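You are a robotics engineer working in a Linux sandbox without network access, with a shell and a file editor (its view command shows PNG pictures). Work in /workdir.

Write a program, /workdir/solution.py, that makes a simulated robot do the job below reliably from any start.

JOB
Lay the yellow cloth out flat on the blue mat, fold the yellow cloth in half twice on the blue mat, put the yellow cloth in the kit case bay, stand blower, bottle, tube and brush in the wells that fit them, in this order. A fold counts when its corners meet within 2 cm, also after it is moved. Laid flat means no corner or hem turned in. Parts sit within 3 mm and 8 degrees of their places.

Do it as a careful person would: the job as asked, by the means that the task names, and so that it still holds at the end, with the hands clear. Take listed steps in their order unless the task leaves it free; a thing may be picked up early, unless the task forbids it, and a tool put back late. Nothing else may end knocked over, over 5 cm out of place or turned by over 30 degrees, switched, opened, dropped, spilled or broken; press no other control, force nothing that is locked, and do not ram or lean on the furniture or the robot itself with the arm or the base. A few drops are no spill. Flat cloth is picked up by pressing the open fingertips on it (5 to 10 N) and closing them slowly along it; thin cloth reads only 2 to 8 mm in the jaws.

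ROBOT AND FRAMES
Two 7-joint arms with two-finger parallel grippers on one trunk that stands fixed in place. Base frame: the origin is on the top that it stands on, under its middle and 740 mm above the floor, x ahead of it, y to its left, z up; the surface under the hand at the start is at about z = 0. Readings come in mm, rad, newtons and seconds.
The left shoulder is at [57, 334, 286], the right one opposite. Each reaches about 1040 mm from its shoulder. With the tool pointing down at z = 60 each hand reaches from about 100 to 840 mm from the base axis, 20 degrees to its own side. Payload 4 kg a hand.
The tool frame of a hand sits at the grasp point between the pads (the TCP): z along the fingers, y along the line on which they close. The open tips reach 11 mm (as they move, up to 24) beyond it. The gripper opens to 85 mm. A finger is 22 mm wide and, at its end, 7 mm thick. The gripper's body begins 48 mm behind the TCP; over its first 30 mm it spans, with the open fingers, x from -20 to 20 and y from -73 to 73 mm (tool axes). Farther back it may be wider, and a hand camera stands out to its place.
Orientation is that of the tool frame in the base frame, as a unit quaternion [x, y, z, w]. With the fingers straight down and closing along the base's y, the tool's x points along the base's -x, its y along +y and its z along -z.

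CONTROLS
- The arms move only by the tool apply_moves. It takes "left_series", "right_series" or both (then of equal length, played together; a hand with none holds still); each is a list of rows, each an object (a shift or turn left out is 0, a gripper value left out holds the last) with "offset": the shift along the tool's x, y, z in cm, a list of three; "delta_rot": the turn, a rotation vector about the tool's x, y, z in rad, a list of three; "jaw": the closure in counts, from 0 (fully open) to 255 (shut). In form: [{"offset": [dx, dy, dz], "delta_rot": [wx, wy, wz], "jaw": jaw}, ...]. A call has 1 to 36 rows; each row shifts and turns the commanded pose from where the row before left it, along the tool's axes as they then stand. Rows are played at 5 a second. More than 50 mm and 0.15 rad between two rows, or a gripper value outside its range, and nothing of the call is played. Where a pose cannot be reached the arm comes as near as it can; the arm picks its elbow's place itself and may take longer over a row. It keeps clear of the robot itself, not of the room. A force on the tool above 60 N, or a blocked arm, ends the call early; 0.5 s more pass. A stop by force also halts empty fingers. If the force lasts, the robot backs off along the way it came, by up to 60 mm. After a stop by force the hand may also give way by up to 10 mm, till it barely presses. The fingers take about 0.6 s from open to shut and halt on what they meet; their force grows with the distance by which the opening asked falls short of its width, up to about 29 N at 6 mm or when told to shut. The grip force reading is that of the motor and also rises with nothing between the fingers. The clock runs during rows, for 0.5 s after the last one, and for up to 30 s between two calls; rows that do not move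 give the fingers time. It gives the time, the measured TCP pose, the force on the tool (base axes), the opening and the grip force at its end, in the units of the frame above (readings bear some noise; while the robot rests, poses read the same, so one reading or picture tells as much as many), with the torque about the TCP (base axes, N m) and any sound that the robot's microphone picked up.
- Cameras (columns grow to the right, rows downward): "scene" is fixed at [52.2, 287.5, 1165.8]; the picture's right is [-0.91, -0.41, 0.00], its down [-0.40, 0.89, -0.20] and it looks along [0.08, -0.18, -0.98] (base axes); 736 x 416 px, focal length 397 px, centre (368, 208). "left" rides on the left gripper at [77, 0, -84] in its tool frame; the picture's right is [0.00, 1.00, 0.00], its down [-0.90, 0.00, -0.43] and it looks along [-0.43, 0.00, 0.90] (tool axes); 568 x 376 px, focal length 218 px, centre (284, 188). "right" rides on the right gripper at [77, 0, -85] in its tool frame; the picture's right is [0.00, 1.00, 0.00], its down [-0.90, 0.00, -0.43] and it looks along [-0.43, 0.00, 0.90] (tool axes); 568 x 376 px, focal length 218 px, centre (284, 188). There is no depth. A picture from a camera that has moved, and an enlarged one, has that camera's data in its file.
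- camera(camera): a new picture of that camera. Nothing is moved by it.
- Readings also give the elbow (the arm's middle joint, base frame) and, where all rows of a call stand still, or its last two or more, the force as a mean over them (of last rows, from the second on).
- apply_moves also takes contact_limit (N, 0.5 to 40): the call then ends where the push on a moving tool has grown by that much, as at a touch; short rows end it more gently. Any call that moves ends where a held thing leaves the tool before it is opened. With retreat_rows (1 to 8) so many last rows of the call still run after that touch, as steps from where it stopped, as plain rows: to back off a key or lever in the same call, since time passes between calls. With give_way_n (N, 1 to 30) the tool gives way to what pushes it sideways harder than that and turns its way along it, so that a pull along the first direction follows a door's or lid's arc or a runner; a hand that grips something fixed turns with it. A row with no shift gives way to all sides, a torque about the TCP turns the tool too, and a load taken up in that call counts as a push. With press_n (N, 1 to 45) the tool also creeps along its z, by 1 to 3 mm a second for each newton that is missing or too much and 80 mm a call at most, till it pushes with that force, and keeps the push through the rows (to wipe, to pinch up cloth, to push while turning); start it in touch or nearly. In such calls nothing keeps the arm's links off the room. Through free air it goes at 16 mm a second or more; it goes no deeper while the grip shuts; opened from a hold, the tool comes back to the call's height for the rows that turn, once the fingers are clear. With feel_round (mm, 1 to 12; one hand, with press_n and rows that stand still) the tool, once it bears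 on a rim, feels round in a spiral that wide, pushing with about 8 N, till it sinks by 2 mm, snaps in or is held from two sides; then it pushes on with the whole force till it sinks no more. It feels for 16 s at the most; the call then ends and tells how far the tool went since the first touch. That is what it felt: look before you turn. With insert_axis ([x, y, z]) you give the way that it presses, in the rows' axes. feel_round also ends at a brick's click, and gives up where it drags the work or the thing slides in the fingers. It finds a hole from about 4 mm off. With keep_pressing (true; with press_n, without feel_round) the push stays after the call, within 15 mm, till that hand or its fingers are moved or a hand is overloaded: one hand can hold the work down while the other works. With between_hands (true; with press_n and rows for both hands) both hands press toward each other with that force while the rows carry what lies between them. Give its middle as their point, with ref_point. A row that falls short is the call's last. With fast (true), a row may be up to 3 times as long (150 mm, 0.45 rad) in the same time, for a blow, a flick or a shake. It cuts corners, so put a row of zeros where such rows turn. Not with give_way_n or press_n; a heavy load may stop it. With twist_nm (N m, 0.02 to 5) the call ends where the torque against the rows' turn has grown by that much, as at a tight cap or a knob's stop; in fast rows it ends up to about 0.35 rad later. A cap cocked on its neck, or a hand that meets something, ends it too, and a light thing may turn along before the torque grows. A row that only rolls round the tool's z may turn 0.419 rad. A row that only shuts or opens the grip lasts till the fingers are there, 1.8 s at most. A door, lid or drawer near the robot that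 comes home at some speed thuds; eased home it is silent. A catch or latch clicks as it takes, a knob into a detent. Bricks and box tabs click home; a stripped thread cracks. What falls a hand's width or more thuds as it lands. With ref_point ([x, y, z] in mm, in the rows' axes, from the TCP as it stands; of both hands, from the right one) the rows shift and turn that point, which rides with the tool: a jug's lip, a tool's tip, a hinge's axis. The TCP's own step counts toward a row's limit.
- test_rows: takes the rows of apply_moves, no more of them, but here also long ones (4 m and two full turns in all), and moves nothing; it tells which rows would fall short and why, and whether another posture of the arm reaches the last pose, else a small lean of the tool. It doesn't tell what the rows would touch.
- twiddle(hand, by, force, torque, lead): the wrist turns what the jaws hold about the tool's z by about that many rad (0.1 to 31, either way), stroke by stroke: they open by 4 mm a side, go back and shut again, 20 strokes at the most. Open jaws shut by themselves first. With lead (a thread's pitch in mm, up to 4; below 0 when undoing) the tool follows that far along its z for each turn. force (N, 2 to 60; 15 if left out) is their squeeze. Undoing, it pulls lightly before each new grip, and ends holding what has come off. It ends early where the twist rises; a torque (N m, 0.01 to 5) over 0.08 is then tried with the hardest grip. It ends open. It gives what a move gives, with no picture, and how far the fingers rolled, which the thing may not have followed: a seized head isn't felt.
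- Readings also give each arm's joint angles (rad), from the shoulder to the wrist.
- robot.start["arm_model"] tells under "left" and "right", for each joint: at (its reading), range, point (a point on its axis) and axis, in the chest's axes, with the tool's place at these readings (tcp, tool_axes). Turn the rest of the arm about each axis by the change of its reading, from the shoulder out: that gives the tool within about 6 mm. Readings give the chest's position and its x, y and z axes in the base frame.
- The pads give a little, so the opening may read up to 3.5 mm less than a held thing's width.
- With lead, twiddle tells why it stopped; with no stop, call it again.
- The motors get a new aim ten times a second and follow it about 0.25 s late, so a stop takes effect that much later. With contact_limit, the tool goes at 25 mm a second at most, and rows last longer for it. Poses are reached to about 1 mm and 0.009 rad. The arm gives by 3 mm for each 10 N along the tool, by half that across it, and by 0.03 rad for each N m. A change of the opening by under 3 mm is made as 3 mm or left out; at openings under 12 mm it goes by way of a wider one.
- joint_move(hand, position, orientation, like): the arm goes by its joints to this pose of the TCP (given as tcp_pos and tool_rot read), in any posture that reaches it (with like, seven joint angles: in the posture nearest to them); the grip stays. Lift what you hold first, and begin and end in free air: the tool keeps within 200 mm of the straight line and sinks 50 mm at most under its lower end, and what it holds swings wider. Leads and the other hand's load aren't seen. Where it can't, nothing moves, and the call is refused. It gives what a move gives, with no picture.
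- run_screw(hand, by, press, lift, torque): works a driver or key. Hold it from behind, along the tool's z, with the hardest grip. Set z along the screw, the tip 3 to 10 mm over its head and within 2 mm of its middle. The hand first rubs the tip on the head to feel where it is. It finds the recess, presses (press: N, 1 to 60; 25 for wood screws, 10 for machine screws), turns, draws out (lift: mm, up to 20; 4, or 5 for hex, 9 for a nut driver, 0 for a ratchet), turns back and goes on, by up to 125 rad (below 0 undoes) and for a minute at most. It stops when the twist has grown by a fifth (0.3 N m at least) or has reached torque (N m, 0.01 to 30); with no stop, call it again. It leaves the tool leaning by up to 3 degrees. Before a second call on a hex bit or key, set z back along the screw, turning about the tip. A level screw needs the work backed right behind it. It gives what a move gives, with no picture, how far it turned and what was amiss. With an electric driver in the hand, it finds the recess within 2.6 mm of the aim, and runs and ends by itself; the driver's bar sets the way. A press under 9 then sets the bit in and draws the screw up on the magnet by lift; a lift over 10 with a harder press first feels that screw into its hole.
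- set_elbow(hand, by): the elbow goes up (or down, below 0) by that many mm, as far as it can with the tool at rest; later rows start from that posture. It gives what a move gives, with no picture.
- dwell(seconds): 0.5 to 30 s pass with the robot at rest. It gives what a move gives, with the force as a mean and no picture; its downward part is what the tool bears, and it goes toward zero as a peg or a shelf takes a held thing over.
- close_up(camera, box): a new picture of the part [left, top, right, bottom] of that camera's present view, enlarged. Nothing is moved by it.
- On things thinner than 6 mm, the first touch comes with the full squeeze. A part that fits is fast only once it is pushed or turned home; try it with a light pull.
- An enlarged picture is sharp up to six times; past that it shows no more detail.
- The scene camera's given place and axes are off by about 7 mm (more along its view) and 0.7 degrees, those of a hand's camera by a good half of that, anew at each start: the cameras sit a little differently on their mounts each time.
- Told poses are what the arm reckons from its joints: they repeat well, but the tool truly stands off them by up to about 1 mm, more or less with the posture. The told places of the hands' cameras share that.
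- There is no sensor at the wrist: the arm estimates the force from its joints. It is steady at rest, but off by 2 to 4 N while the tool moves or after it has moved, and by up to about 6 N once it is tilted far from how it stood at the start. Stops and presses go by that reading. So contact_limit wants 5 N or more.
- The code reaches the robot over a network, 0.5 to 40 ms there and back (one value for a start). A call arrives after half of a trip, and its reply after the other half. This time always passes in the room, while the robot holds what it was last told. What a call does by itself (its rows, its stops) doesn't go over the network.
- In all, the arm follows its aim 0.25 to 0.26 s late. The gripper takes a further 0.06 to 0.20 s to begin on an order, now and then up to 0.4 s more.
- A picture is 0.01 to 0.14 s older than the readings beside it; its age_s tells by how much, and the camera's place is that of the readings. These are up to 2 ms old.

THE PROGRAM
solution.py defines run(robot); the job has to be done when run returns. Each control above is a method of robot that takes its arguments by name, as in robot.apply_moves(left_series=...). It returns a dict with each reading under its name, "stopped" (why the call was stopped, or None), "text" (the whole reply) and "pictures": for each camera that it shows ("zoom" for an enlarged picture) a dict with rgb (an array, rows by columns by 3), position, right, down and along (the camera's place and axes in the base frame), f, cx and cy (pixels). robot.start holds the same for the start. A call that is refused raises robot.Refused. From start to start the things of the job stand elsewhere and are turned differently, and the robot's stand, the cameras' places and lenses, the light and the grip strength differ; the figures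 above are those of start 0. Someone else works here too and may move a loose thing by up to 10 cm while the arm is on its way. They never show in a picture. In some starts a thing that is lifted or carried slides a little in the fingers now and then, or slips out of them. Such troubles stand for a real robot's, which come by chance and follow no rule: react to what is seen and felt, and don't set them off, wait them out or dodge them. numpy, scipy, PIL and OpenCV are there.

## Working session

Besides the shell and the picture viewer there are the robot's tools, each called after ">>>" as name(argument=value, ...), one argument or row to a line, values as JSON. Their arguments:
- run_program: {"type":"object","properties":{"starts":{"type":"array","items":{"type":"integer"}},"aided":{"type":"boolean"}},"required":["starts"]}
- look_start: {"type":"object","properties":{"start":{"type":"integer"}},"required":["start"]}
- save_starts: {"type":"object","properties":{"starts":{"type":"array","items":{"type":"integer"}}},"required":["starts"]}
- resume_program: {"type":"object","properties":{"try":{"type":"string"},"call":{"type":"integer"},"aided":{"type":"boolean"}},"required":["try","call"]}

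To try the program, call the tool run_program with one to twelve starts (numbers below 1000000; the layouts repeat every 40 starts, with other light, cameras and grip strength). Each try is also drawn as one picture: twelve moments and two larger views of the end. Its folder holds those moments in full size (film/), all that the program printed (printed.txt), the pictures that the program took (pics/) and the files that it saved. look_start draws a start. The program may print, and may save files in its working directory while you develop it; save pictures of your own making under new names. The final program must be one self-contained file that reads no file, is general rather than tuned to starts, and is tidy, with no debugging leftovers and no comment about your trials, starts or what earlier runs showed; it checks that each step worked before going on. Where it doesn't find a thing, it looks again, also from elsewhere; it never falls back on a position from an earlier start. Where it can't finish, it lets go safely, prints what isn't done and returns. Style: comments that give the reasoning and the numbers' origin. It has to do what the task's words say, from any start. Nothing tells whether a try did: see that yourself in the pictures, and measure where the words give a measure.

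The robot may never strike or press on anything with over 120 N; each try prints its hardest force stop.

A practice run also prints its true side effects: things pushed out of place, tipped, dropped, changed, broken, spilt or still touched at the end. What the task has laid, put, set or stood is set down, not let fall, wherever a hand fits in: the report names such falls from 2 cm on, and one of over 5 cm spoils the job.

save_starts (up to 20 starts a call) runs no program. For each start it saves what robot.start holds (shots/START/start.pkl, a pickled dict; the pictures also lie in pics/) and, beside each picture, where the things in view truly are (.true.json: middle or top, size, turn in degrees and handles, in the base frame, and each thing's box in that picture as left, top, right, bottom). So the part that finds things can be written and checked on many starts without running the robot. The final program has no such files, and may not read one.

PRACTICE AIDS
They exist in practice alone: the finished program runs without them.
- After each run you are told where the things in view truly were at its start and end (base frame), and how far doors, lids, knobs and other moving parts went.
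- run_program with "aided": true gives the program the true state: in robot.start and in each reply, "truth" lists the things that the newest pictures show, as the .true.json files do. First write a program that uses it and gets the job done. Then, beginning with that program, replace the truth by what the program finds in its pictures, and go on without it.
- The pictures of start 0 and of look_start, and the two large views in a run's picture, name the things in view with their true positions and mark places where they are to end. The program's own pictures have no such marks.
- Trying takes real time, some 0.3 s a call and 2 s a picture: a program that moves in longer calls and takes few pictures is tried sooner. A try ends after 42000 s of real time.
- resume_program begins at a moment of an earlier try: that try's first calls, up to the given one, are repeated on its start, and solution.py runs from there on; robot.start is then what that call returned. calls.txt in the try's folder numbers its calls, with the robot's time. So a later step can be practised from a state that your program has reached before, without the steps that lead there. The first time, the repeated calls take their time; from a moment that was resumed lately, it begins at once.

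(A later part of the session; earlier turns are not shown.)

```bash
cd /workdir && cat dev/cloth.py | sed -n 341,680p
```

```text
            point = corner.tip + (corner.gap + 20) * corner.inward
        options = [unwound("left", tips_at(at_height(point, self.floor(point)), bearing(closing) + side, tilt))
                   for tilt in (0, 12, -12, 24, 36) for side in (90, -90)]
        options = [pose for pose in options if point[0] < self.site.far - 15
                   and self.has_room("left", pose, opening + 4) and in_reach("left", pose.raised(150))]
        pose = min(options, key=lambda pose: np.linalg.norm(pose.lean) + 0.05 * abs(pose.yaw - 100), default=None)
        return pose and (pose, opening)

    def take_corner(self, outline):
        """Lifts the cloth by the bend of its outline that looks most like one of its corners. Chance
        has a share in the choice, lest the same heap come about again and again."""
        def looks(corner):
            return (min(corner.before.length, corner.after.length, 50) - abs(corner.angle - 78) - 3 * corner.gap
                    + self.random.uniform(0, 20))

        pinches = filter(None, map(self.corner_pinch, sorted(outline.corners, key=looks, reverse=True)))
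        for pose, opening in itertools.islice(pinches, 3):
            log('corner', R0(pose.pos), opening, R0(pose.lean), R0(np.sort(np.linalg.norm(SPY.corners()[:, :2] - pose.pos[:2], axis=1))) if SPY.truth else '')
            self.site.unwind(20)
            self.site.travel({"left": pose.raised(70), "right": ASIDE["right"]}, opening)
            if self.pinch({"left": pose}, opening)["left"] > EMPTY:
                self.arms.go(Step({"left": pose.raised(150)}, speed=120))
                return
            self.unpinch({"left": pose}, opening)
        raise Trouble("no corner of the cloth could be pinched up")

    def scan(self):
        """Hangs the cloth from the left hand and turns it before the right one's camera."""
        yaws = HANG_YAWS if self.arms.aim["left"].yaw < HANG_YAWS.mean() else HANG_YAWS[::-1]
        self.arms.go(Step({"left": tips_at(HANG, yaws[0], 0), "right": WATCH}, {"right": JAW_MAX}, speed=150), Step(rows=8))
        if self.arms.winding("right") > 15:
            self.arms.unwind("right")
        views = {}
        for yaw in yaws:
            self.arms.go(Step({"left": tips_at(HANG, yaw, 0)}, rows=5), Step(rows=3))
            views[yaw] = self.site.eyes.look("right", box_round(HANG, 100, HANG[2] - 430, HANG[2] - 130))
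        if DEBUG: dump_scan(HANG, views)
        return Drape(HANG, views)

    def snatch(self, tip):
        """Turns this tip of the hanging cloth toward the right hand, which takes it. Returns the spot, or None."""
        yaw = HANG_YAWS.mean() + np.clip(wrap(-62 - tip.facing - HANG_YAWS.mean()), -150, 150)
        facing = np.clip(wrap(tip.facing + yaw), -70, -45)
        spot = HANG + turned(tip.point - 16 * unit(tip.point), yaw) - at_height(18 * heading(facing), 0)
        pose = tilted(spot, facing, 70)
        ready, there = (pose.moved(-back * pose.axes[:, 2]) for back in (100, tip_reach(0)))
        if not (in_reach("right", ready) and self.has_room("right", there, 56)):
            log('no reach', R0(spot), round(facing))
            return None
        turn_rows = int(abs(yaw - self.arms.aim["left"].yaw) / 6) + 1
        self.arms.go(Step({"left": tips_at(HANG, yaw, 0), "right": ready}, {"right": 56}, rows=turn_rows), Step(rows=10))
        self.arms.go(Step({"right": there}, speed=80), Step(jaws={"right": 0}, rows=4), Step(rows=1))
        log('snatch', round(tip.distance), round(tip.seen, 1), round(np.linalg.norm(tip.point[:2])), R0(spot), round(facing), self.arms.width("right"))
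        if self.arms.width("right") > EMPTY:
            return spot
        self.arms.go(Step(jaws={"right": 56}, rows=2), Step({"right": ready}))
        return None

    def lay_from_air(self, spot):
        """Swings the line between the two grips level, and trails the cloth onto the mat toward the
        robot. The grips stay crumpled, but the hem that hung lowest comes to lie free and straight."""
        span = np.linalg.norm(spot - HANG) - 4
        far, y = self.site.far, self.middle[1] - 10
        yaws = {"left": 90 if self.arms.aim["left"].yaw < 180 else 255, "right": -90}
        way = [{hand: eased(hand, holding([far + dx, y + SIDE[hand] * span / 2, z], yaws[hand], (0, 0))) for hand in HANDS}
               for dx, z in ((30, 335), (-35, 270), (-165, 140), (-285, 25), (-315, 10))]
        now, first, swing = dict(self.arms.aim), unit(HANG - spot), []
        for share in np.linspace(0, 1, 7)[1:]:
            line = span * unit((1 - share) * first + share * np.array([0, 1, 0]))
            upper = HANG + [share, share, share ** 2] * ([far + 30, y + span / 2, 335] - HANG)
            poses = {hand: now[hand].toward(way[0][hand], share) for hand in HANDS}
            swing.append({hand: holding(point, pose.yaw, pose.lean)
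                          for (hand, pose), point in zip(poses.items(), (upper, upper - line))})
        self.arms.go(*(Step(poses, speed=150) for poses in swing), Step(rows=5))
        log('level', round(span), [self.arms.width(h) for h in HANDS])
        if DEBUG: SPY.peek()
        self.arms.go(*(Step(poses, speed=140) for poses in way[1:]),
                     Step(shifted(way[-1], z=6), dict.fromkeys(HANDS, 36), rows=3), Step(rows=2),
                     Step(shifted(way[-1], z=90), speed=150))

    def flatten(self, outline):
        """Held at both ends of a hem, the cloth falls open. A heap shows no hem, so it is first hung
        from one corner, which brings the next ones out along its lower rim."""
        self.swept = outline.area > 0.88 * CLOTH ** 2 and not self.swept and any([self.sweep(ear) for ear in outline.ears])
        if self.swept:
            return
        self.spreads += 1
        if self.spreads <= (8 if outline.area > 0.8 * CLOTH ** 2 else 3):
            if self.spread(outline) or outline.area > 0.9 * CLOTH ** 2 and self.spreads < 4:
                return
        self.spreads = 0
        self.take_corner(outline)
        tips = sorted((tip for tip in self.scan().tips if 200 < tip.distance < 345), key=lambda tip: -tip.promise)
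        log('tips', R0([(t.distance, t.promise) for t in tips[:4]]))
        for tip in tips[:3]:
            spot = self.snatch(tip)
            if spot is not None:
                self.lay_from_air(spot)
                return
        raise Trouble("no second corner of the hanging cloth could be taken")

    # ------------------------------------------------------------ folding and stowing

    def start_over(self, outline):
        self.stage = HEAP
        self.flatten(outline)

    def corner_seen(self, hand, guess, ahead, aside):
        """Where that hand's camera shows the corner near guess, whose edges face ahead and aside; None if it shows none."""
        view = self.site.eyes.look(hand, box_round(guess, 65, 0, 5))
        steps, lanes = np.arange(45, -45, -0.5), np.arange(-8, 9, 4)[:, None, None]

        def yellow(spots):
            return view.sample(view.colours["yellow"], at_height(spots, 2)) > 0.5

        def first_yellow(start, way):
            return np.median(steps[np.argmax(yellow(start + lanes * left_of(way) + steps[:, None] * way), axis=1)])

        out = first_yellow(guess - 40 * aside, ahead)
        over = first_yellow(guess + (out - 20) * ahead, aside)
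        out = first_yellow(guess + (over - 20) * aside, ahead)
        corner = guess + out * ahead + over * aside
        log('corner', hand, R0(corner))
        return corner if max(abs(out), abs(over)) < 44 and yellow(corner[None] - 10 * (ahead + aside)).all() else None

    def end_seen(self, guesses, outward):
        """Both corners of the end that faces outward, each from its hand's camera; None unless that end lies straight."""
        ahead, across = heading(outward), guesses["left"] - guesses["right"]
        aside = left_of(ahead) * np.sign(across @ left_of(ahead))
        seen = {hand: self.corner_seen(hand, guesses[hand], ahead, SIDE[hand] * aside) for hand in HANDS}
        if any(corner is None for corner in seen.values()):
            return None
        line = seen["left"] - seen["right"]
        return seen if abs(np.linalg.norm(line) - np.linalg.norm(across)) < 18 and abs(unit(line) @ ahead) < 0.2 else None

    def close_fold(self, arch, planned, seen, outward):
        """Brings the held end down on the lower one, along an arch that was planned for other corners than the
        ones seen. Near its end the hands look again, from where a curled hem deceives less. Returns the last poses."""
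        ahead, aside = heading(outward), heading(outward + 90)

        def follow(part, corners, speed):
            off = {hand: corners[hand] - planned[hand] for hand in HANDS}
            common = (off["left"] + off["right"]) @ aside / 2 * aside
            path = [{hand: pose.moved(at_height(off[hand] @ ahead * ahead + common, 0)) for hand, pose in poses.items()} for poses in part]
            self.arms.go(*(Step(poses, speed=speed) for poses in path), Step(rows=2))
            return path[-1]

        follow(arch[:3], seen, 80)
        if DEBUG: both(self.site, 'close')
        return follow(arch[3:], self.end_seen(seen, outward) or seen, 50)

    def doubling_way(self, outline, outward):
        """The way for the first fold, by the hem that faces outward."""
        edge, ahead, hang = outline.side(outward), heading(outward), CLOTH - PINCH_DEPTH + 5
        marks, end = edge_marks(edge), self.middle + CLOTH / 4 * ahead
        points = np.array([mark.point for mark in marks])
        pair = turned(points - points.mean(axis=0), wrap(outward - bearing(-edge.inward)))
        # The lower hem touches down 70 ahead of its place, and is straightened by being dragged there.
        way = [(-70, hang + 25), (-70, hang), (-30, hang - 14), (50, 0.72 * hang), (225, 115)]
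        way += [(LANDING + short, z) for short, z, _ in ARCH] + [(LANDING, 7)]
        stations = [points, points + at_height(45 * edge.inward, 100)] + [pair + at_height(end - back * ahead, z) for back, z in way]
        return self.pair_way(marks, stations)

    def fold_once(self, outline):
        """A hem that is turned over keeps a curl. So the cloth is hung from it, the other half is trailed
        down face under, and the held hem comes back onto that. The crease then runs along x."""
        ways = [(self.doubling_way(outline, outward), outward) for outward in (90, -90)]
        for way, outward in sorted((pair for pair in ways if pair[0]), key=lambda pair: pair[0].cost):
            log('fold 1', outward)
            path = self.take(outline, way)
            if path is None:
                continue
            rise, top, *trail = path[:6]
            planned = {hand: tips_of(pose)[:2] + LANDING * heading(outward) for hand, pose in spaced(path[-1], 2 * INSET + SLACK).items()}
            for _ in range(3):
                self.arms.go(Step(rise, speed=130), Step(top, speed=130), Step(rows=5))
                if DEBUG: both(self.site, 'hanging', [])
                self.arms.go(*(Step(poses, speed=120) for poses in trail), Step(rows=3))
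                if DEBUG: both(self.site, 'half')
                seen = self.end_seen(planned, outward)
                if seen:
                    self.release_hem(shifted(self.close_fold(path[6:], planned, seen, outward), z=-7), outward)
                    return
                rise = trail[2]
            raise Trouble("the lower half didn't come to lie straight")
        self.start_over(outline)

    def faces_brink(self, end):
        """Whether this end of the folded cloth lies so that both hands can take it at the table's far edge."""
        return abs(wrap(bearing(-end.inward))) < 12 and abs(end.middle[1]) < 115 and end.length < CLOTH / 2 + 20

    def drag_to_brink(self, end):
        """A strip that is pushed buckles. So it is drawn by a ridge of its top layer, and the crease takes the other along."""
        by = self.brink + OVERHANG - end.middle[0]
        if by > 5:
            poses = abreast(end.middle + 80 * end.inward, end.length - 30, 0, 0)
            self.site.travel(shifted(poses, z=70), 34)
            held = min(self.pinch(poses, 34).values()) > EMPTY
            if held:
                poses = shifted(poses, (by, 0))
                self.arms.go(Step(shifted(poses, z=5), speed=40), Step(rows=1))
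            self.unpinch(poses, 34)
            if DEBUG: both(self.site, 'dragged', [])
            if not held:
                raise Trouble("the strip wasn't pinched up")

    def push_to_brink(self, end, crease):
        """The packet is short and stiff enough to be pushed by its crease, with the sides of both fingers.
        The crease gives by about 8 mm, so a packet that lies askew is pushed with the fingers askew the other way."""
        by, turn = self.brink + OVERHANG + 8 - end.middle[0], wrap(bearing(crease.inward))

        def behind(gap, z):
            return {"left": Pose(at_height(crease.middle - (gap + HALF_FINGER, 0), z + tip_reach(JAW_MAX)), 180 - turn)}

        if by > 11:
            self.site.travel({**behind(20, 70), "right": ASIDE["right"]})
            self.arms.go(Step(behind(20, 12), speed=100), Step(behind(20, 1.5), speed=30), Step(behind(-by, 1.5), speed=35),
                         Step(rows=1), Step(behind(8 - by, 1.5), speed=40), Step(behind(8 - by, 80)))
            if DEBUG: both(self.site, 'pushed', ['left'])

    def take_overhang(self, end, onward):
        """A pinch from above takes only the top layer. So the end that overhangs the table is taken by its
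        faces: the far fingers lift it from below, and the near ones shut on it. onward gives the poses that
        are to follow, for the hands' span. Returns the y of their middle, that span and the grip's depth."""
        y, span = end.middle[1], end.length - 2 * HALF_FINGER

        def under(out, z, opening=JAW_MAX):
            return opened_back(abreast((self.brink + out, y), span, z, 25), opening)

        if not self.get_ready(under(32, 70), JAW_MAX, [under(32, -25), under(4, -8)] + onward(span)):
            raise Trouble("the hands can't carry the cloth from the table's edge")
        seen = self.end_seen({hand: np.array([self.brink + OVERHANG, y + SIDE[hand] * end.length / 2]) for hand in HANDS}, 0)
        if DEBUG: both(self.site, 'ready')
        if seen is None or min(corner[0] for corner in seen.values()) < self.brink + 9:
            raise Trouble("the cloth's end doesn't overhang the table")
        (x, y), span = (seen["left"] + seen["right"]) / 2, seen["left"][1] - seen["right"][1] - 2 * HALF_FINGER
        # A stiff crease would slip back under the far fingertip, so that one stays below the table's
        # top till the near one is just over the cloth; then the near one keeps its height.
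        rise = np.sin(np.radians(25))
        shutting = [Step(under(3, 5 - rise * min(opening, 30), opening), dict.fromkeys(HANDS, opening))
                    for opening in (70, 55, 42, 30, 24, 18, 13, 8, 4, 0)]
        self.arms.go(Step(under(32, -25), speed=90), Step(under(14, -25), speed=40), Step(under(4, -8), speed=30),
                     Step(rows=1), *shutting, Step(rows=2))
        if DEBUG: both(self.site, 'shut', [])
        if min(self.arms.width(hand) for hand in HANDS) < EMPTY:
            self.arms.go(Step(under(3, 5, 30), dict.fromkeys(HANDS, 30), rows=3), Step(under(38, 5, 30), speed=40), Step(under(38, 70, 30)))
            raise Trouble("the cloth's end wasn't taken by its faces")
        return y, span - 2, x - self.brink + 2

    def fold_again(self, outline):
        """The strip is hung from its far end, beyond the table, and drawn in over the edge like a tablecloth,
        which keeps the lower end's corners together. Then the held end comes back onto that one."""
        end, home = outline.side(0), np.array([self.site.far - 16, 0.0])
        if not self.faces_brink(end):
            return self.start_over(outline)

        def hauling(span):
            way = ((20, 305, 0), (55, 315, 0), (55, 170, 0), (-10, 140, 0), (home[0] - self.brink - 235, 120, 0))
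            return [abreast((self.brink + out, 0), span, z, lean) for out, z, lean in way]

        self.drag_to_brink(end)
        y, span, depth = self.take_overhang(end, hauling)
        out, *haul = hauling(span)
        self.arms.go(Step(abreast((self.brink - 5, y), span, 60, 20), speed=80), Step(abreast((self.brink - 10, y / 2), span, 200, 5), speed=130),
                     *(Step(poses, speed=speed) for poses, speed in zip([out] + haul, (130, 130, 130, 110, 90))), Step(rows=3))
        planned = {hand: home + (0, SIDE[hand] * (span / 2 + HALF_FINGER + 1)) for hand in HANDS}
        for _ in range(3):
            if DEBUG: both(self.site, 'half')
            seen = self.end_seen(planned, 0)
            more = seen and max(corner[0] for corner in seen.values()) - home[0]
            if seen and more < 5:
                break
            self.arms.go(Step(shifted(self.arms.aim, (-(more or 15), 0)), speed=60), Step(rows=2))
        else:
            raise Trouble("the strip's lower half didn't come to lie straight")
        arch = [abreast(home - (depth + short, 0), span, z, lean) for short, z, lean in ARCH + ((0, 12, 28),)]
        poses = opened_back(self.close_fold(arch, planned, seen, 0), 18)
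        if DEBUG: both(self.site, 'landed', [])
        # The far fingers lie between the halves, so they are drawn out level.
        self.arms.go(Step(poses, dict.fromkeys(HANDS, 18), rows=3), Step(rows=1), Step(shifted(poses, (depth + 6, 0)), speed=35),
                     Step(shifted(poses, (depth + 26, 0), 30), speed=60), Step(shifted(poses, (depth + 26, 0), 70)))

    def stow(self, outline):
        """Carries the packet by its four free ends, which keeps its corners together, and trails it into the bay.
        Its crease comes 17 from the near wall, which leaves the fingers room at the far one."""
        end, case = outline.side(0), self.site.case
        if not self.faces_brink(end):
            return self.start_over(outline)
        ahead = heading(case.turn)
        home = case.place(BAY_MIDDLE + (17 - BAY_HALF[0] + CLOTH / 2 - OVERHANG, 0))

        def laying(span):
            way = ((140, 195, 0), (140, 155, 0), (95, 115, 4), (30, 42, 12), (0, CASE_FLOOR + 9, 15))
            return [abreast(home - back * ahead, span, z, lean, case.turn) for back, z, lean in way]

        self.push_to_brink(end, outline.side(180))
        y, span, _ = self.take_overhang(end, laying)
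        over, *way = laying(span)
        self.arms.go(*(Step(abreast((self.brink - back, y), span, z, lean), speed=speed)
                       for back, z, lean, speed in ((5, 50, 20, 70), (30, 130, 8, 100), (70, 195, 0, 100))),
                     Step(over, speed=130), Step(rows=4), *(Step(poses, speed=speed) for poses, speed in zip(way, (80, 90, 90, 50))), Step(rows=2))
        if DEBUG: both(self.site, 'laid', [])
        poses = shifted(way[-1], 9 * ahead, tip_reach(18) - tip_reach(0))
        self.arms.go(Step(poses, dict.fromkeys(HANDS, 18), rows=3), Step(rows=1), Step(shifted(poses, 12 * ahead, 6), speed=30),
                     Step({hand: eased(hand, pose) for hand, pose in shifted(poses, 22 * ahead, 70).items()}, speed=60))

    def recover(self):
        """After a step that failed: lowers what is still held onto the mat, and frees the hands."""
        arms = self.arms
        holders = [hand for hand in HANDS if arms.jaw[hand] < 5 and arms.width(hand) > EMPTY]
        if holders:
            hand, idle = holders[0], OTHER[holders[0]]
            arms.move(Step(jaws={idle: 40}, rows=3), Step({idle: arms.aim[idle].raised(50)}, speed=100))
            arms.move(Step({idle: ASIDE[idle]}))
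            # It is first lifted clear of the table's edge, over which it would pull itself down.
            yaw, (x, y) = SIDE[hand] * np.clip(SIDE[hand] * arms.aim[hand].yaw, 45, 240), self.middle
            for point in ((x + 40, y, HANG[2]), (x + 110, y, 400), (x - 110, y, 25)):
                arms.move(Step({hand: eased(hand, holding(point, yaw, (0, 0)))}, speed=130))
        self.site.withdraw()

    def finish(self):
        steps = {HEAP: self.flatten, FLAT: self.fold_once, STRIP: self.fold_again, PACKET: self.stow}
        for _ in range(ROUNDS):
            try:
                outline = self.look()
                self.stage = self.stage_of(outline)
                log('STAGE', self.stage, SPY.cloth(), SPY.spreadof())
                if DEBUG: SPY.stages.append(self.stage); SPY.check_stop(self)
                if self.stage == STOWED:
                    return
                steps[self.stage](outline)
            except Trouble as trouble:
                print("Trying again:", trouble)
                self.recover()
        raise Trouble("the cloth didn't come to lie as it should")
```

```bash
cd /workdir && cat dev/core.py dev/survey.py
```

```text
from dataclasses import dataclass, replace
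from functools import cached_property
import itertools
import re

import cv2
import numpy as np
from scipy import ndimage
from scipy.optimize import least_squares
from scipy.spatial.distance import cdist
from scipy.spatial.transform import Rotation

# Lengths are in mm and angles in degrees, in the base frame, unless a name says otherwise.

HANDS = ("left", "right")
SIDE = {"left": 1, "right": -1}
OTHER = {"left": "right", "right": "left"}
UP = np.array([0.0, 0.0, 1.0])
TOOL_DOWN = np.diag([-1.0, 1.0, -1.0])
JAW_MAX, HALF_FINGER = 85.0, 11.0
ROW_S, ROW_RAD, CALL_ROWS = 0.2, 0.14, 36  # apply_moves' row time and limits, the turn with a margin
FULL_SPEED = 240.0                         # mm/s: 48 of the 50 mm allowed in a row

# From arm_model: the wrist lies 310 behind the TCP; with these links and the elbow's
# stop at 145 degrees it can be 243 to 735 from the shoulder. A margin is kept at both ends.
SHOULDER = {hand: np.array([60.0, 330.0 * SIDE[hand], 286.0]) for hand in HANDS}
UPPER_ARM, FOREARM, WRIST_BACK = 421.0, 314.0, 310.0
WRIST_NEAR, WRIST_FAR = 256.0, 712.0
WRIST_BEND, WRIST_ROLL = 110.0, 165.0  # the last two joints stop at 117 and 175


class Trouble(Exception):
    """A step did not work; the message says what was seen or felt."""


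def unit(vector):
    return np.asarray(vector, float) / max(np.linalg.norm(vector), 1e-9)


def heading(angle):
    return np.array([np.cos(np.radians(angle)), np.sin(np.radians(angle))])


def bearing(vector):
    return float(np.degrees(np.arctan2(vector[1], vector[0])))


def wrap(angle):
    return (angle + 180.0) % 360.0 - 180.0


def left_of(vector):
    return np.array([-vector[1], vector[0]])


def at_height(xy, z):
    xy = np.asarray(xy, float)[..., :2]
    return np.concatenate([xy, np.full(xy.shape[:-1] + (1,), float(z))], axis=-1)


def tip_reach(opening):
    """How far the tips stand beyond the TCP: an arc through the stated 11 (open) and 24 (shut)."""
    return 24.4 - 57.0 + np.sqrt(57.0 ** 2 - (opening / 2 - 5.0) ** 2)


# ---------------------------------------------------------------- moving the arms


@dataclass(frozen=True, eq=False)
class Pose:
    """A hand's pose. At yaw 0 it closes along y, with its camera toward the robot; yaw is not
    wrapped, so that a turn never crosses the wrist's stop. lean points where the wrist leans to."""
    pos: np.ndarray
    yaw: float
    lean: np.ndarray = (0.0, 0.0)

    def __post_init__(self):
        object.__setattr__(self, "pos", np.array(self.pos, float))
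        object.__setattr__(self, "lean", np.array(self.lean, float))

    @cached_property
    def axes(self):
        lean = Rotation.from_rotvec([-self.lean[1], self.lean[0], 0.0], degrees=True)
        return (lean * Rotation.from_euler("z", self.yaw, degrees=True)).as_matrix() @ TOOL_DOWN

    @property
    def wrist(self):
        return self.pos - WRIST_BACK * self.axes[:, 2]

    def moved(self, shift):
        return replace(self, pos=self.pos + shift)

    def raised(self, by):
        return self.moved([0.0, 0.0, by])

    def toward(self, other, share):
        return Pose(self.pos + share * (other.pos - self.pos), self.yaw + share * (other.yaw - self.yaw),
                    self.lean + share * (other.lean - self.lean))


def tilted(pos, yaw, tilt):
    """A pose tilted about the closing line, with the camera on the upper side."""
    return Pose(pos, yaw, tilt * heading(yaw))


def middle_yaw(hand, pose):
    """The yaw at which the last joint is at zero: the camera then faces away from the shoulder."""
    return bearing(pose.wrist - SHOULDER[hand]) + 180.0 * SIDE[hand]


def unwound(hand, pose):
    """The same pose, its yaw counted within the wrist's range."""
    middle = middle_yaw(hand, pose)
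    return replace(pose, yaw=middle + wrap(pose.yaw - middle))


def forearm(hand, pose):
    """The direction from the elbow, in its highest place, to the wrist."""
    reach = pose.wrist - SHOULDER[hand]
    span = np.linalg.norm(reach)
    share = np.clip((span ** 2 + FOREARM ** 2 - UPPER_ARM ** 2) / (2 * span * FOREARM), -1, 1)
    return share * reach / span - np.sqrt(1 - share ** 2) * unit(UP - reach * reach[2] / span ** 2)


def plain_posture(hand, pose):
    """The seven joint angles at which the arm takes this pose within one upright plane."""
    azimuth, lower, tool = bearing(pose.wrist - SHOULDER[hand]), forearm(hand, pose), pose.axes[:, 2]
    upper, hinge = unit(pose.wrist - FOREARM * lower - SHOULDER[hand]), at_height(heading(azimuth + 90), 0)

    def angle(first, second, axis):
        return np.degrees(np.arctan2(np.linalg.det([first, second, axis]), first @ second))

    bend, roll = unit(np.cross(lower, tool)), middle_yaw(hand, pose) - pose.yaw
    roll += wrap(angle(bend, -pose.axes[:, 1], tool) - roll)
    return np.array([-SIDE[hand] * azimuth, angle(UP, upper, hinge), 0, angle(upper, lower, hinge),
                     SIDE[hand] * angle(hinge, bend, lower), angle(lower, tool, bend), SIDE[hand] * roll])


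def in_reach(hand, pose, roll=WRIST_ROLL):
    """Whether the arm takes this pose in its plain posture, with all joints well within their ranges."""
    return (WRIST_NEAR < np.linalg.norm(pose.wrist - SHOULDER[hand]) < WRIST_FAR
            and bool(np.all(np.abs(plain_posture(hand, pose)[5:]) < (WRIST_BEND, roll))))


def row_between(old, new):
    return {"offset": (old.axes.T @ (new.pos - old.pos) / 10).tolist(),
            "delta_rot": Rotation.from_matrix(old.axes.T @ new.axes).as_rotvec().tolist()}


def hand_balls(pose, opening):
    """The hand and wrist as balls (middles, radii), measured in the other hand's pictures."""
    finger = [(x, side * (opening / 2 + 3.5), tip_reach(opening) - back, 5.5)
              for x in (-6, 6) for back in (5.5, 15, 25, 35) for side in (-1, 1)]
    links = [(0, side * y, z, radius) for side in (-1, 1)
             for y, z, radius in ((opening / 2 + 14, -20, 17), (opening / 4 + 30, -45, 21), (46, -68, 23))]
    body = [(0, 0, -70, 32), (0, 0, -110, 42), (82, 0, -98, 22), (50, 0, -100, 24), (-34, 0, -98, 27),
            (52, 25, -148, 33), (52, -25, -148, 33)] + [(0, 0, z, 52) for z in range(-160, -320, -50)]
    balls = np.array(finger + links + body, float)
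    return pose.pos + balls[:, :3] @ pose.axes.T, balls[:, 3]


def gap_between(first, second):
    """The least gap between two sets of balls."""
    return float(np.min(cdist(first[0], second[0]) - first[1][:, None] - second[1]))


def hands_gap(poses, opening):
    """The gap between the hands. The robot itself holds their points 178 behind the TCP about 131 apart."""
    wrists = [poses[hand].pos - 178 * poses[hand].axes[:, 2] for hand in HANDS]
    return min(np.linalg.norm(wrists[0] - wrists[1]) - 133,
               gap_between(*(hand_balls(poses[hand], opening) for hand in HANDS)))


def arms_gap(poses):
    """The gap between the forearms, which the robot keeps about 140 apart."""
    left, right = (poses[hand].wrist - np.linspace(0, FOREARM, 9)[:, None] * forearm(hand, poses[hand]) for hand in HANDS)
    return cdist(left, right).min() - 140


def along_way(first, last, pitch=40.0):
    """Both hands' poses along a straight stretch, about pitch mm (or half as many degrees) apart."""
    length = max(max(np.linalg.norm(last[hand].pos - first[hand].pos), 2 * abs(last[hand].yaw - first[hand].yaw))
                 for hand in last)
    return [{**first, **{hand: first[hand].toward(last[hand], share) for hand in last}}
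            for share in np.linspace(0, 1, int(length / pitch) + 2)[1:]]


@dataclass
class Step:
    """One straight stretch for one or both hands; the jaws go evenly to their new opening."""
    poses: dict = None
    jaws: dict = None
    speed: float = FULL_SPEED
    rows: int = 1


class Arms:
    """Turns absolute poses into apply_moves' relative rows and keeps the newest readings."""

    def __init__(self, robot):
        self.robot = robot
        self.readings = dict(robot.start)
        self.aim, self.jaw = {}, {}
        for hand in HANDS:
            self.aim[hand] = self.first_pose(hand)
            self.jaw[hand] = self.width(hand)

    def first_pose(self, hand):
        pose = self.measured(hand, 0.0)
        last_joint = np.degrees(self.readings[hand + "_joint angles"][6])
        return self.measured(hand, middle_yaw(hand, pose) - SIDE[hand] * last_joint)

    def measured(self, hand, near_yaw):
        axes = Rotation.from_quat(self.readings[hand + "_tool_rot"]).as_matrix()
        back = -axes[:, 2]
        lean = unit(back[:2]) * np.degrees(np.arctan2(np.linalg.norm(back[:2]), back[2]))
        upright = Rotation.from_rotvec([lean[1], -lean[0], 0.0], degrees=True).as_matrix() @ axes
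        yaw = near_yaw + wrap(bearing(-upright[:, 0]) - near_yaw)
        return Pose(self.readings[hand + "_tcp_pos"], yaw, lean)

    def pose(self, hand):
        return self.measured(hand, self.aim[hand].yaw)

    def width(self, hand):
        return self.readings[hand + "_width"]

    def force(self, hand):
        return np.array(self.readings[hand + "_ft_force"], float)

    def winding(self, hand):
        """How far the first and third joints have wound away from the plain posture."""
        off = np.degrees(self.readings[hand + "_joint angles"]) - plain_posture(hand, self.pose(hand))
        return np.abs(off[[0, 2]]).max()

    def unwind(self, hand):
        """Brings the arm back to its plain posture, if it can. The hand ends where it began."""
        pose = self.pose(hand)
        log('unwind', hand, round(self.winding(hand)))
        try:
            self.readings.update(self.robot.joint_move(
                hand=hand, position=pose.pos.tolist(), orientation=Rotation.from_matrix(pose.axes).as_quat().tolist(),
                like=np.radians(plain_posture(hand, pose)).tolist()))
        except self.robot.Refused as refusal:
            print("The arm keeps its posture:", refusal)
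        self.aim[hand] = self.pose(hand)

    def rows_for(self, steps, hands):
        """The rows of these steps, each with the aims and openings that it leads to."""
        aim, jaw, rows = dict(self.aim), dict(self.jaw), []
        for step in steps:
            first, first_jaw = dict(aim), dict(jaw)
            goal, count = {**aim, **(step.poses or {})}, step.rows
            for hand in hands:
                shift = np.linalg.norm(goal[hand].pos - aim[hand].pos)
                marks = [aim[hand].toward(goal[hand], share).axes for share in np.linspace(0, 1, 5)]
                turn = 4 * max(Rotation.from_matrix(a.T @ b).magnitude() for a, b in zip(marks, marks[1:]))
                count = max(count, int(np.ceil(shift / (step.speed * ROW_S))), int(np.ceil(turn / ROW_RAD)))
            for share in np.arange(1, count + 1) / count:
                row = {}
                for hand in hands:
                    new = first[hand].toward(goal[hand], share)
                    row[hand], aim[hand] = row_between(aim[hand], new), new
                    if hand in (step.jaws or {}):
                        jaw[hand] = first_jaw[hand] + share * (step.jaws[hand] - first_jaw[hand])
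                        row[hand]["jaw"] = int(np.clip(round(255 * (1 - jaw[hand] / JAW_MAX)), 0, 255))
                rows.append((row, dict(aim), dict(jaw)))
        return rows

    def move(self, *steps, **options):
        """Plays the steps. Returns why they ended early, or None."""
        hands = [hand for hand in HANDS if any(hand in {**(s.poses or {}), **(s.jaws or {})} for s in steps)]
        rows = self.rows_for(steps, hands)
        for first in range(0, len(rows), CALL_ROWS):
            part = rows[first:first + CALL_ROWS]
            series = {hand + "_series": [row[hand] for row, *_ in part] for hand in hands}
            reply = self.robot.apply_moves(**series, **options)
            self.readings.update(reply)
            short = next((line for line in reply["text"].splitlines() if "out of reach" in line), None)
            cause = reply["stopped"] or short
            last = re.search(r"row (\d+)", reply["text"]) if cause else None
            _, self.aim, self.jaw = part[min(int(last.group(1)), len(part)) - 1 if last else -1]
            # Rows add to the robot's own aim, which it resets at a stop or at a joint's end. The readings
            # show that aim, except while the tool presses on something or the hands are held apart.
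            apart = hands_gap(self.aim, max(self.jaw.values())) > 0
            for hand in hands:
                seen, aim = self.pose(hand), self.aim[hand]
                astray = (np.linalg.norm(seen.lean - aim.lean) > 1.5
                          or np.linalg.norm(seen.pos - aim.pos) > 1.5 and seen.pos[2] > 75)
                if DEBUG and not cause and (np.linalg.norm(seen.pos - aim.pos) > 4 or np.linalg.norm(seen.lean - aim.lean) > 1): log('OFF', hand, apart, R0(seen.pos - aim.pos, 1), R0(seen.lean - aim.lean, 1))
                if cause or "press_n" in options or astray and apart:
                    self.aim[hand] = seen
            if cause:
                return cause
        return None

    def go(self, *steps, **options):
        """Plays steps that have to run to their end."""
        cause = self.move(*steps, **options)
        if cause:
            raise Trouble(f"a move ended early: {cause}")

    def settle(self, *steps):
        """Plays steps that end in free air and rests there, so that pictures and readings agree."""
        self.go(*steps, Step(rows=2))
        for hand in steps[-1].poses:
            self.aim[hand] = replace(self.aim[hand], pos=self.pose(hand).pos)

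    def can_follow(self, way):
        """Asks the robot whether the hands can go through these poses from where they are."""
        aim, series = dict(self.aim), {hand: [] for hand in HANDS if any(hand in poses for poses in way)}
        for poses in way:
            first, goal = dict(aim), {**aim, **poses}
            count = int(max(abs(goal[hand].yaw - aim[hand].yaw) for hand in series) // 60) + 1
            for share, hand in itertools.product(np.arange(1, count + 1) / count, series):
                new = first[hand].toward(goal[hand], share)
                series[hand].append(row_between(aim[hand], new))
                aim[hand] = new
        try:
            text = self.robot.test_rows(**{hand + "_series": rows for hand, rows in series.items()})["text"]
        except self.robot.Refused:
            return False
        return "every row is in reach" in text and "fall short" not in text
# ---------------------------------------------------------------- the survey


CRUISE = 190.0  # TCP height at which fingers and camera pass over the tallest thing, the blower (116)
# The mast's foot and the arms' bases, as stacks of balls.
POSTS = (np.array([(x, y, z) for x, y in ((0, 0), (60, 330), (60, -330)) for z in range(0, 200, 30)], float),
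         np.repeat([68.0, 55.0, 55.0], 7))


class Site:
    """The robot with what it has learnt of the table: the case, the mat's edges and the cameras' corrections."""

    def __init__(self, robot):
        self.robot = robot
        self.arms = Arms(robot)
        self.eyes = Eyes(robot, self.arms)
        self.case, self.far, self.right = None, None, None
        self.things, self.stood = {}, []  # by name; the names of those that stand in their wells

    def others(self, but):
        return [POSTS] + [thing.balls for name, thing in self.things.items() if name != but]

    def clearance(self, balls, but=None):
        """The least gap between these balls and the case's walls, the robot's posts and the things."""
        middles, radii = balls
        local = self.case.local(middles)
        outside = np.linalg.norm(np.maximum(np.abs(local) - CASE_HALF, 0), axis=1)
        inside = np.maximum(np.min(BAY_HALF - np.abs(local - BAY_MIDDLE), axis=1), 0)
        walls = np.hypot(outside + inside, np.maximum(middles[:, 2] - CASE_TOP, 0))
        return min(np.min(walls - radii), *(gap_between(balls, other) for other in self.others(but)))

    def over_case(self):
        """A pose from which the left camera has all wells in sight, ahead of its fingers."""
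        return tilted([370, self.case.centre[1] + 125, 390], 90, 25)

    def follow_case(self, view):
        """Checks in a whole view that the case is where it was, and finds it anew if it isn't."""
        empty = [name for name in WELLS if name not in self.stood] or list(WELLS)[-1:]
        wells = measure_wells(view, self.case, empty)
        if len(wells) < min(len(empty), 2):
            case, match = match_case(view, self.case.turn + np.arange(-32, 33, 2))
            log('case anew', R0(case.centre), case.turn, round(match, 2))
            if match > 0.45 and np.abs(case.outline() - self.case.outline()).max() > 6:
                self.move_case(fit_case(case, measure_wells(view, case, empty)))

    def move_case(self, case):
        self.case = case
        self.things.update({name: standing(name, case.well(name), CASE_FLOOR) for name in self.stood})

    def lookout(self, y, reaches):
        """Poses from which the cameras look down on the mat from either side of y. Each sees 420 mm
        toward the other and 60 the other way, where its fingers begin. From x = 380 on, the
        upper arms lean forward, away from where the first joint winds."""
        return {hand: tilted([x, y + 195 * SIDE[hand], 380], 70 * SIDE[hand], 25) for hand, x in zip(HANDS, reaches)}

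    def way_to(self, goal, opening=JAW_MAX):
        """A way through the air to these poses on which the empty hands keep apart; None if there is none."""
        now = self.arms.aim
        goal = {**now, **goal}
        high = {hand: now[hand].raised(max(CRUISE - now[hand].pos[2], 0)) for hand in HANDS}
        over = {hand: goal[hand].raised(max(CRUISE - goal[hand].pos[2], 0)) for hand in HANDS}

        def apart(poses):
            between = (poses["left"].pos - poses["right"].pos) * [1, 1, 0]
            shift = unit(between) * max(380 - np.linalg.norm(between), 0) / 2
            return {hand: poses[hand].moved(SIDE[hand] * shift) for hand in HANDS}

        # At the ends of this line, high over the table, each hand can turn any way.
        free = {hand: Pose([420, 230 * SIDE[hand], 330], high[hand].yaw) for hand in HANDS}
        detours = [[], [apart(over)], [apart(high)], [apart(high), apart(over)]]
        detours += [[apart(high), {**apart(high), hand: apart(over)[hand]}, apart(over)] for hand in HANDS]
        detours += [[free, {hand: replace(free[hand], yaw=over[hand].yaw) for hand in HANDS}]]
        widest = max(opening, *self.arms.jaw.values())
        least = min(4, hands_gap(high, widest) - 2, hands_gap(over, widest) - 2)
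        for detour in detours:
            way = [high, *detour, over, goal]
            passed = [poses for first, last in zip(way, way[1:-1]) for poses in along_way(first, last)]
            if all(hands_gap(poses, widest) > least for poses in passed) and self.arms.can_follow(way):
                return way
        return None

    def unwind(self, limit):
        """Moves close by a shoulder wind that arm's first joint toward its stop. While it is unwound
        the hand may sink by 50 mm, so it is first lifted."""
        wound = [hand for hand in HANDS if self.arms.winding(hand) > limit]
        low = {hand: pose.raised(CRUISE + 50 - pose.pos[2]) for hand, pose in self.arms.aim.items() if pose.pos[2] < CRUISE + 45}
        if wound and low:
            self.arms.move(Step(low), Step(rows=1))
        for hand in wound:
            self.arms.unwind(hand)

    def travel(self, goal, opening=JAW_MAX):
        for limit in (50, 12):
            self.unwind(limit)
            way = self.way_to(goal, opening)
            if way:
                self.arms.settle(Step(way[0]), *(Step(poses, dict.fromkeys(HANDS, opening)) for poses in way[1:]))
                return
        raise Trouble("no clear way was found for the hands")

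    def withdraw(self):
        """Opens the jaws a little wider than they stand, and lifts the hands straight off the table."""
        self.arms.move(Step(jaws={hand: min(self.arms.width(hand) + 20, JAW_MAX) for hand in HANDS}, rows=4))
        self.arms.move(Step({hand: pose.raised(max(CRUISE - pose.pos[2], 0)) for hand, pose in self.arms.aim.items()}, speed=100))

    def find_case(self):
        for x, y in ((420, 60), (380, 160), (460, -40)):
            self.travel({hand: tilted([x, y + 140 * SIDE[hand], 330], 30 * SIDE[hand], 25) for hand in HANDS})
            views = [self.eyes.look(camera) for camera in self.eyes.mounts]
            case, match = max((match_case(view) for view in views), key=lambda result: result[1])
            if match > 0.6:
                return case, views
        raise Trouble("the kit case wasn't found")

    def survey(self):
        """Sees the wells and the mat's edges with each hand turned several ways, which shows up the
        errors of its camera's mount: they turn with the hand, and the table doesn't."""
        case, views = self.find_case()
        strip = case.place(STRIP_MIDDLE)

        def over(dx, dy, z, yaw, tilt):
            return tilted(at_height(strip + [dx, dy], z), yaw, tilt)

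        views += [self.eyes.look(camera, case.strip_box()) for camera in self.eyes.mounts]
        aside = tilted([430, strip[1] + 200, 400], 90, 25)
        for left, right, near in ((over(60, 60, 230, 75, 25), over(100, -520, 300, -100, 25), "left"),
                                  (over(50, 40, 300, 170, 12), over(100, -480, 300, -175, 15), "left"),
                                  (aside, over(20, -100, 190, -85, 30), "right"),
                                  (aside, over(70, -100, 190, -25, 10), "right")):
            self.unwind(50)
            self.arms.settle(Step({"left": left, "right": right}))
            views += [self.eyes.look(near, case.strip_box()), self.eyes.look(near)]
            if near == "left":
                views.append(self.eyes.look("right"))
        self.case, self.far, self.right = calibrate(self.eyes, views, case)
```

```bash
cd /workdir && cat pl; cat dev/spy.py dev/lib3.py; ls runs | tail -40
```

```text
#!/bin/bash
# pl RUN_start [from-pattern] [width]
sed -n "/${2:-.}/,\$p" /workdir/runs/$1/log.txt | grep -vE "look o|locate|unwind" | tr -d "'" | sed 's/PRINT Trying again/T/' | cut -c1-${3:-130}
import time,pickle,os,traceback,builtins
NAMES={'blower':'air blower','bottle':'lens fluid bottle','tube':'swab tube','brush':'lens brush'}
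ROUNDS=12;STOP=None;DEBUG=True
class Done(Exception): pass
class Spy:
    """dev wrapper: logs notable replies and keeps the truth"""
    def __init__(s,robot):
        global SPY;SPY=s
        s._r=robot;s.Refused=robot.Refused;s.start=dict(robot.start);s.truth={};s.clock=0;s.n=0;s.stages=[];s.troubles=[];s.k=0;s.pics=0
        s.resumed=s.start.get('clock',1)>0
        if s.resumed:
            s.start.update(s.dwell(seconds=.5))
            s.start['pictures']={c:s.camera(camera=c)['pictures'][c] for c in('scene','left','right')}
        s.note(s.start)
    def note(s,r):
        for t in r.get('truth') or []: s.truth[t['name']]=t
        s.clock=r.get('clock',s.clock)
    def __getattr__(s,k):
        f=getattr(s._r,k)
        def g(**kw):
            s.n+=1
            r=f(**kw);s.note(r)
            if k in('apply_moves','dwell','joint_move','set_elbow'):
                extra=[l[:170] for l in r['text'].split('\n') if not l.startswith(('left_','right_','chest','clock','left joints','right joints')) and 'changed by as much' not in l and 'so far' not in l]
                if extra: log('   !',extra)
            if k=='test_rows' and ('every row is in reach' not in r['text'] or 'fall short' in r['text']): log('   test:',r['text'][:260].replace('\n',' '))
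            return r
        return g
    def peek(s):
        if s.truth: s.camera(camera='scene')
    def cloth(s):
        t=s.truth.get('yellow cloth')
        return '' if t is None else f"{np.array(t['own_corners']).astype(int).tolist()} top {t['top_z']:.0f} open {t['lies_open']}".replace(', ',',')
    def spreadof(s):
        if 'yellow cloth' not in s.truth: return ''
        D=cdist(s.corners(),s.corners());pair=min(max(D[0,1],D[2,3]),max(D[0,3],D[1,2]))
        return f'MISS1 {pair:.0f}'*int(pair<80)+f' MISS2 {D.max():.0f}'*int(D.max()<140)
    def corners(s): return np.array(s.truth['yellow cloth']['own_corners'])
    def check_stop(s,c):
        if STOP and STOP(c): raise Done()
def log(*a):
    with open('log.txt','a') as f: builtins.print(f'#{SPY.n} {SPY.clock:.0f}s',*a,file=f)
def print(*a): log('PRINT',*a);SPY.troubles.append(' '.join(map(str,a)))
def R0(x,d=0): return str(np.round(np.array(x,float),d).tolist() if d else np.round(np.array(x,float)).astype(int).tolist()).replace(' ','')
def miss(t):
    u=SPY.truth.get(NAMES[t.name])
    return '' if u is None else 'err'+R0(t.point(t.height/2)-u['centre'],1)+(f"tilt{u['tilt']}" if u['tilt'] else '')
def true_hold(hold,pose): return miss(hold.thing(pose))
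def true_well(name,well):
    u=SPY.truth.get('kit case')
    return '' if u is None else R0(well-Case(np.array(u['centre'][:2]),u['yaw']-90).well(name),1)
def dump_hold(views,hold,pose):
    ims=[]
    for v in views:
        im=v.picture['rgb'].copy()
        for p in v.project(hold.thing(pose).rims.reshape(-1,3)): cv2.circle(im,tuple(int(x) for x in np.clip(p,-9999,9999)),0,(255,255,0),1)
        ims.append(cv2.resize(im,(426,282)))
    cv2.imwrite(f'hold{SPY.n:03d}.jpg',np.hstack(ims)[...,::-1])
def dump(o,c,scale=1.2):
    half=max(np.ptp(o.line,axis=0).max()/2+25,130);scale=240/half;mid=(o.line.min(0)+o.line.max(0))/2
    pts=grid(mid-half,mid+half,1/scale)[::-1,::-1];v=o.views[0];name=f'o{SPY.k:02d}';SPY.k+=1
    im=np.ascontiguousarray(np.dstack([v.sample(v.picture['rgb'][...,k],at_height(pts,o.z)) for k in range(3)]).astype(np.uint8))
    px=lambda p:tuple(int(round(v)) for v in((pts[0,0]-p[:2])*scale)[::-1])
    for p in o.line[::4]: cv2.circle(im,px(p),0,(255,255,255),1)
    for e,f in o.hems: cv2.line(im,px(e.start-5*e.inward),px(e.end-5*e.inward),(0,255,0),1)
    if 'yellow cloth' in SPY.truth:
        for q in SPY.corners(): cv2.circle(im,px(q),3,(255,0,255),1)
    cv2.putText(im,f'{o.area/9e4:.2f} #{SPY.n}',(3,44),0,.6,(255,255,255),1)
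    cv2.imwrite(name+'.png',im[...,::-1]);log('look',name)
    pickle.dump([(v.camera,dict(v.picture),SITE.eyes.mounts[v.camera]) for v in o.views]+[SPY.truth.get('yellow cloth')],open(name+'.pkl','wb'))
def key_of(r): return '/workdir/dev/state/%.3f.pkl'%r.start['pictures']['scene']['position'].sum()
def keep(s):
    pickle.dump((s.eyes.mounts,(s.case.centre,s.case.turn),s.far,s.right),open(key_of(s.robot),'wb'))
def site_for(r):
    global SITE
    SITE=s=Site(r)
    if r.resumed: s.eyes.mounts,c,s.far,s.right=pickle.load(open(key_of(r),'rb'));s.case=Case(*c)
    else: s.survey();keep(s)
    return s
NS=[0]
def dump_scan(grip,views):
    pickle.dump((grip,[(y,v.camera,dict(v.picture),SITE.eyes.mounts[v.camera]) for y,v in views.items()],SPY.truth.get('yellow cloth')),open(f'scan{NS[0]}.pkl','wb'));NS[0]+=1
def guarded(f):
    def run(robot):
        r=Spy(robot)
        try: f(r);end='ok'
        except Done: end='stop'
        except Exception as e: log('\n'.join(l[:160] for l in traceback.format_exc().split('\n') if '^^' not in l and '~~' not in l));end=repr(e)[:150]
        builtins.print(end,f'{r.clock:.0f}s stages',''.join(map(str,r.stages)),'troubles',len(r.troubles))
    return run
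def variant():
    import fcntl
    with open('/workdir/dev/state/queue','r+') as f:
        fcntl.flock(f,fcntl.LOCK_EX);L=f.read().strip().split('\n');f.seek(0);f.truncate();f.write('\n'.join(L[1:])+'\n')
    v=eval('dict('+L[0]+')');log('VARIANT',v,time.strftime('%X'));return v
SHOTS=[]
def shot(s,hand,box=None,w=500):
    v=s.eyes.look(hand,box) if box is not None else s.eyes.look(hand)
    im=v.picture['rgb'];im=cv2.resize(im,(w,w*376//568),interpolation=cv2.INTER_AREA)
    SHOTS.append(im);rows=[SHOTS[i:i+2]+[im*0]*(2-len(SHOTS[i:i+2])) for i in range(0,len(SHOTS),2)]
    cv2.imwrite('side.png',np.vstack([np.hstack(r) for r in rows])[...,::-1]);return v
def arc_pinch(c,poses,opening,slide=(0,0),to=0,step=5,depth=None):
    depth=PRESS if depth is None else depth
    P=lambda w:{h:p.moved(at_height(-np.asarray(slide)*w/opening,-(depth[h] if isinstance(depth,dict) else depth))+(tip_reach(0)-tip_reach(w))*p.axes[:,2]) for h,p in poses.items()}
    a=c.arms;a.go(Step(shifted(P(opening),z=13),speed=120),Step(P(opening),speed=30),Step(rows=2))
    log('F',[R0(a.force(h)) for h in poses],[R0(a.readings[h+'_wrist_torque'],2) for h in poses],'z',R0([(a.pose(h).pos+tip_reach(opening)*a.pose(h).axes[:,2]-tips_of(poses[h]))[2] for h in poses],2),'lean',[R0(a.pose(h).lean-poses[h].lean,2) for h in poses])
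    a.go(*(Step(P(w),dict.fromkeys(poses,w)) for w in np.linspace(opening,to,int((opening-to)/step)+1)[1:]),Step(rows=2),Step(shifted(P(to),z=7),speed=30),Step(rows=2))
    log('pinch',[a.width(h) for h in poses]);return {h:a.width(h) for h in poses}
def cached_look(c,key):
    f=f'/workdir/dev/state/outline_{key}.pkl'
    if os.path.exists(f):
        o=Outline.__new__(Outline);o.__dict__.update(pickle.load(open(f,'rb')));return o
    o=c.look();pickle.dump({k:getattr(o,k) for k in('mask','low','z','area','line','middle')},open(f,'wb'));return o
def both(s,tag,hands=HANDS):
    for h in hands: shot(s,h,w=400)
    SPY.peek();log(tag,SPY.cloth(),SPY.spreadof(),R0(tips_of(s.arms.pose('left'))),[s.arms.width(h) for h in HANDS])
027_start11
028_start11
029_start11
030_start11
031_start11
032_start11
033_start11
034_start11
035_start11
036_start11
037_start11
038_start11
039_start11
040_start11
041_start11
042_start11
043_start11
044_start11
045_start11
046_start11
047_start0
047_start1
047_start10
047_start12
047_start2
047_start3
047_start4
047_start5
047_start6
047_start7
047_start8
047_start9
048_start11
049_start11
050_start11
051_start11
052_start11
053_start11
054_start11
055_start11
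```

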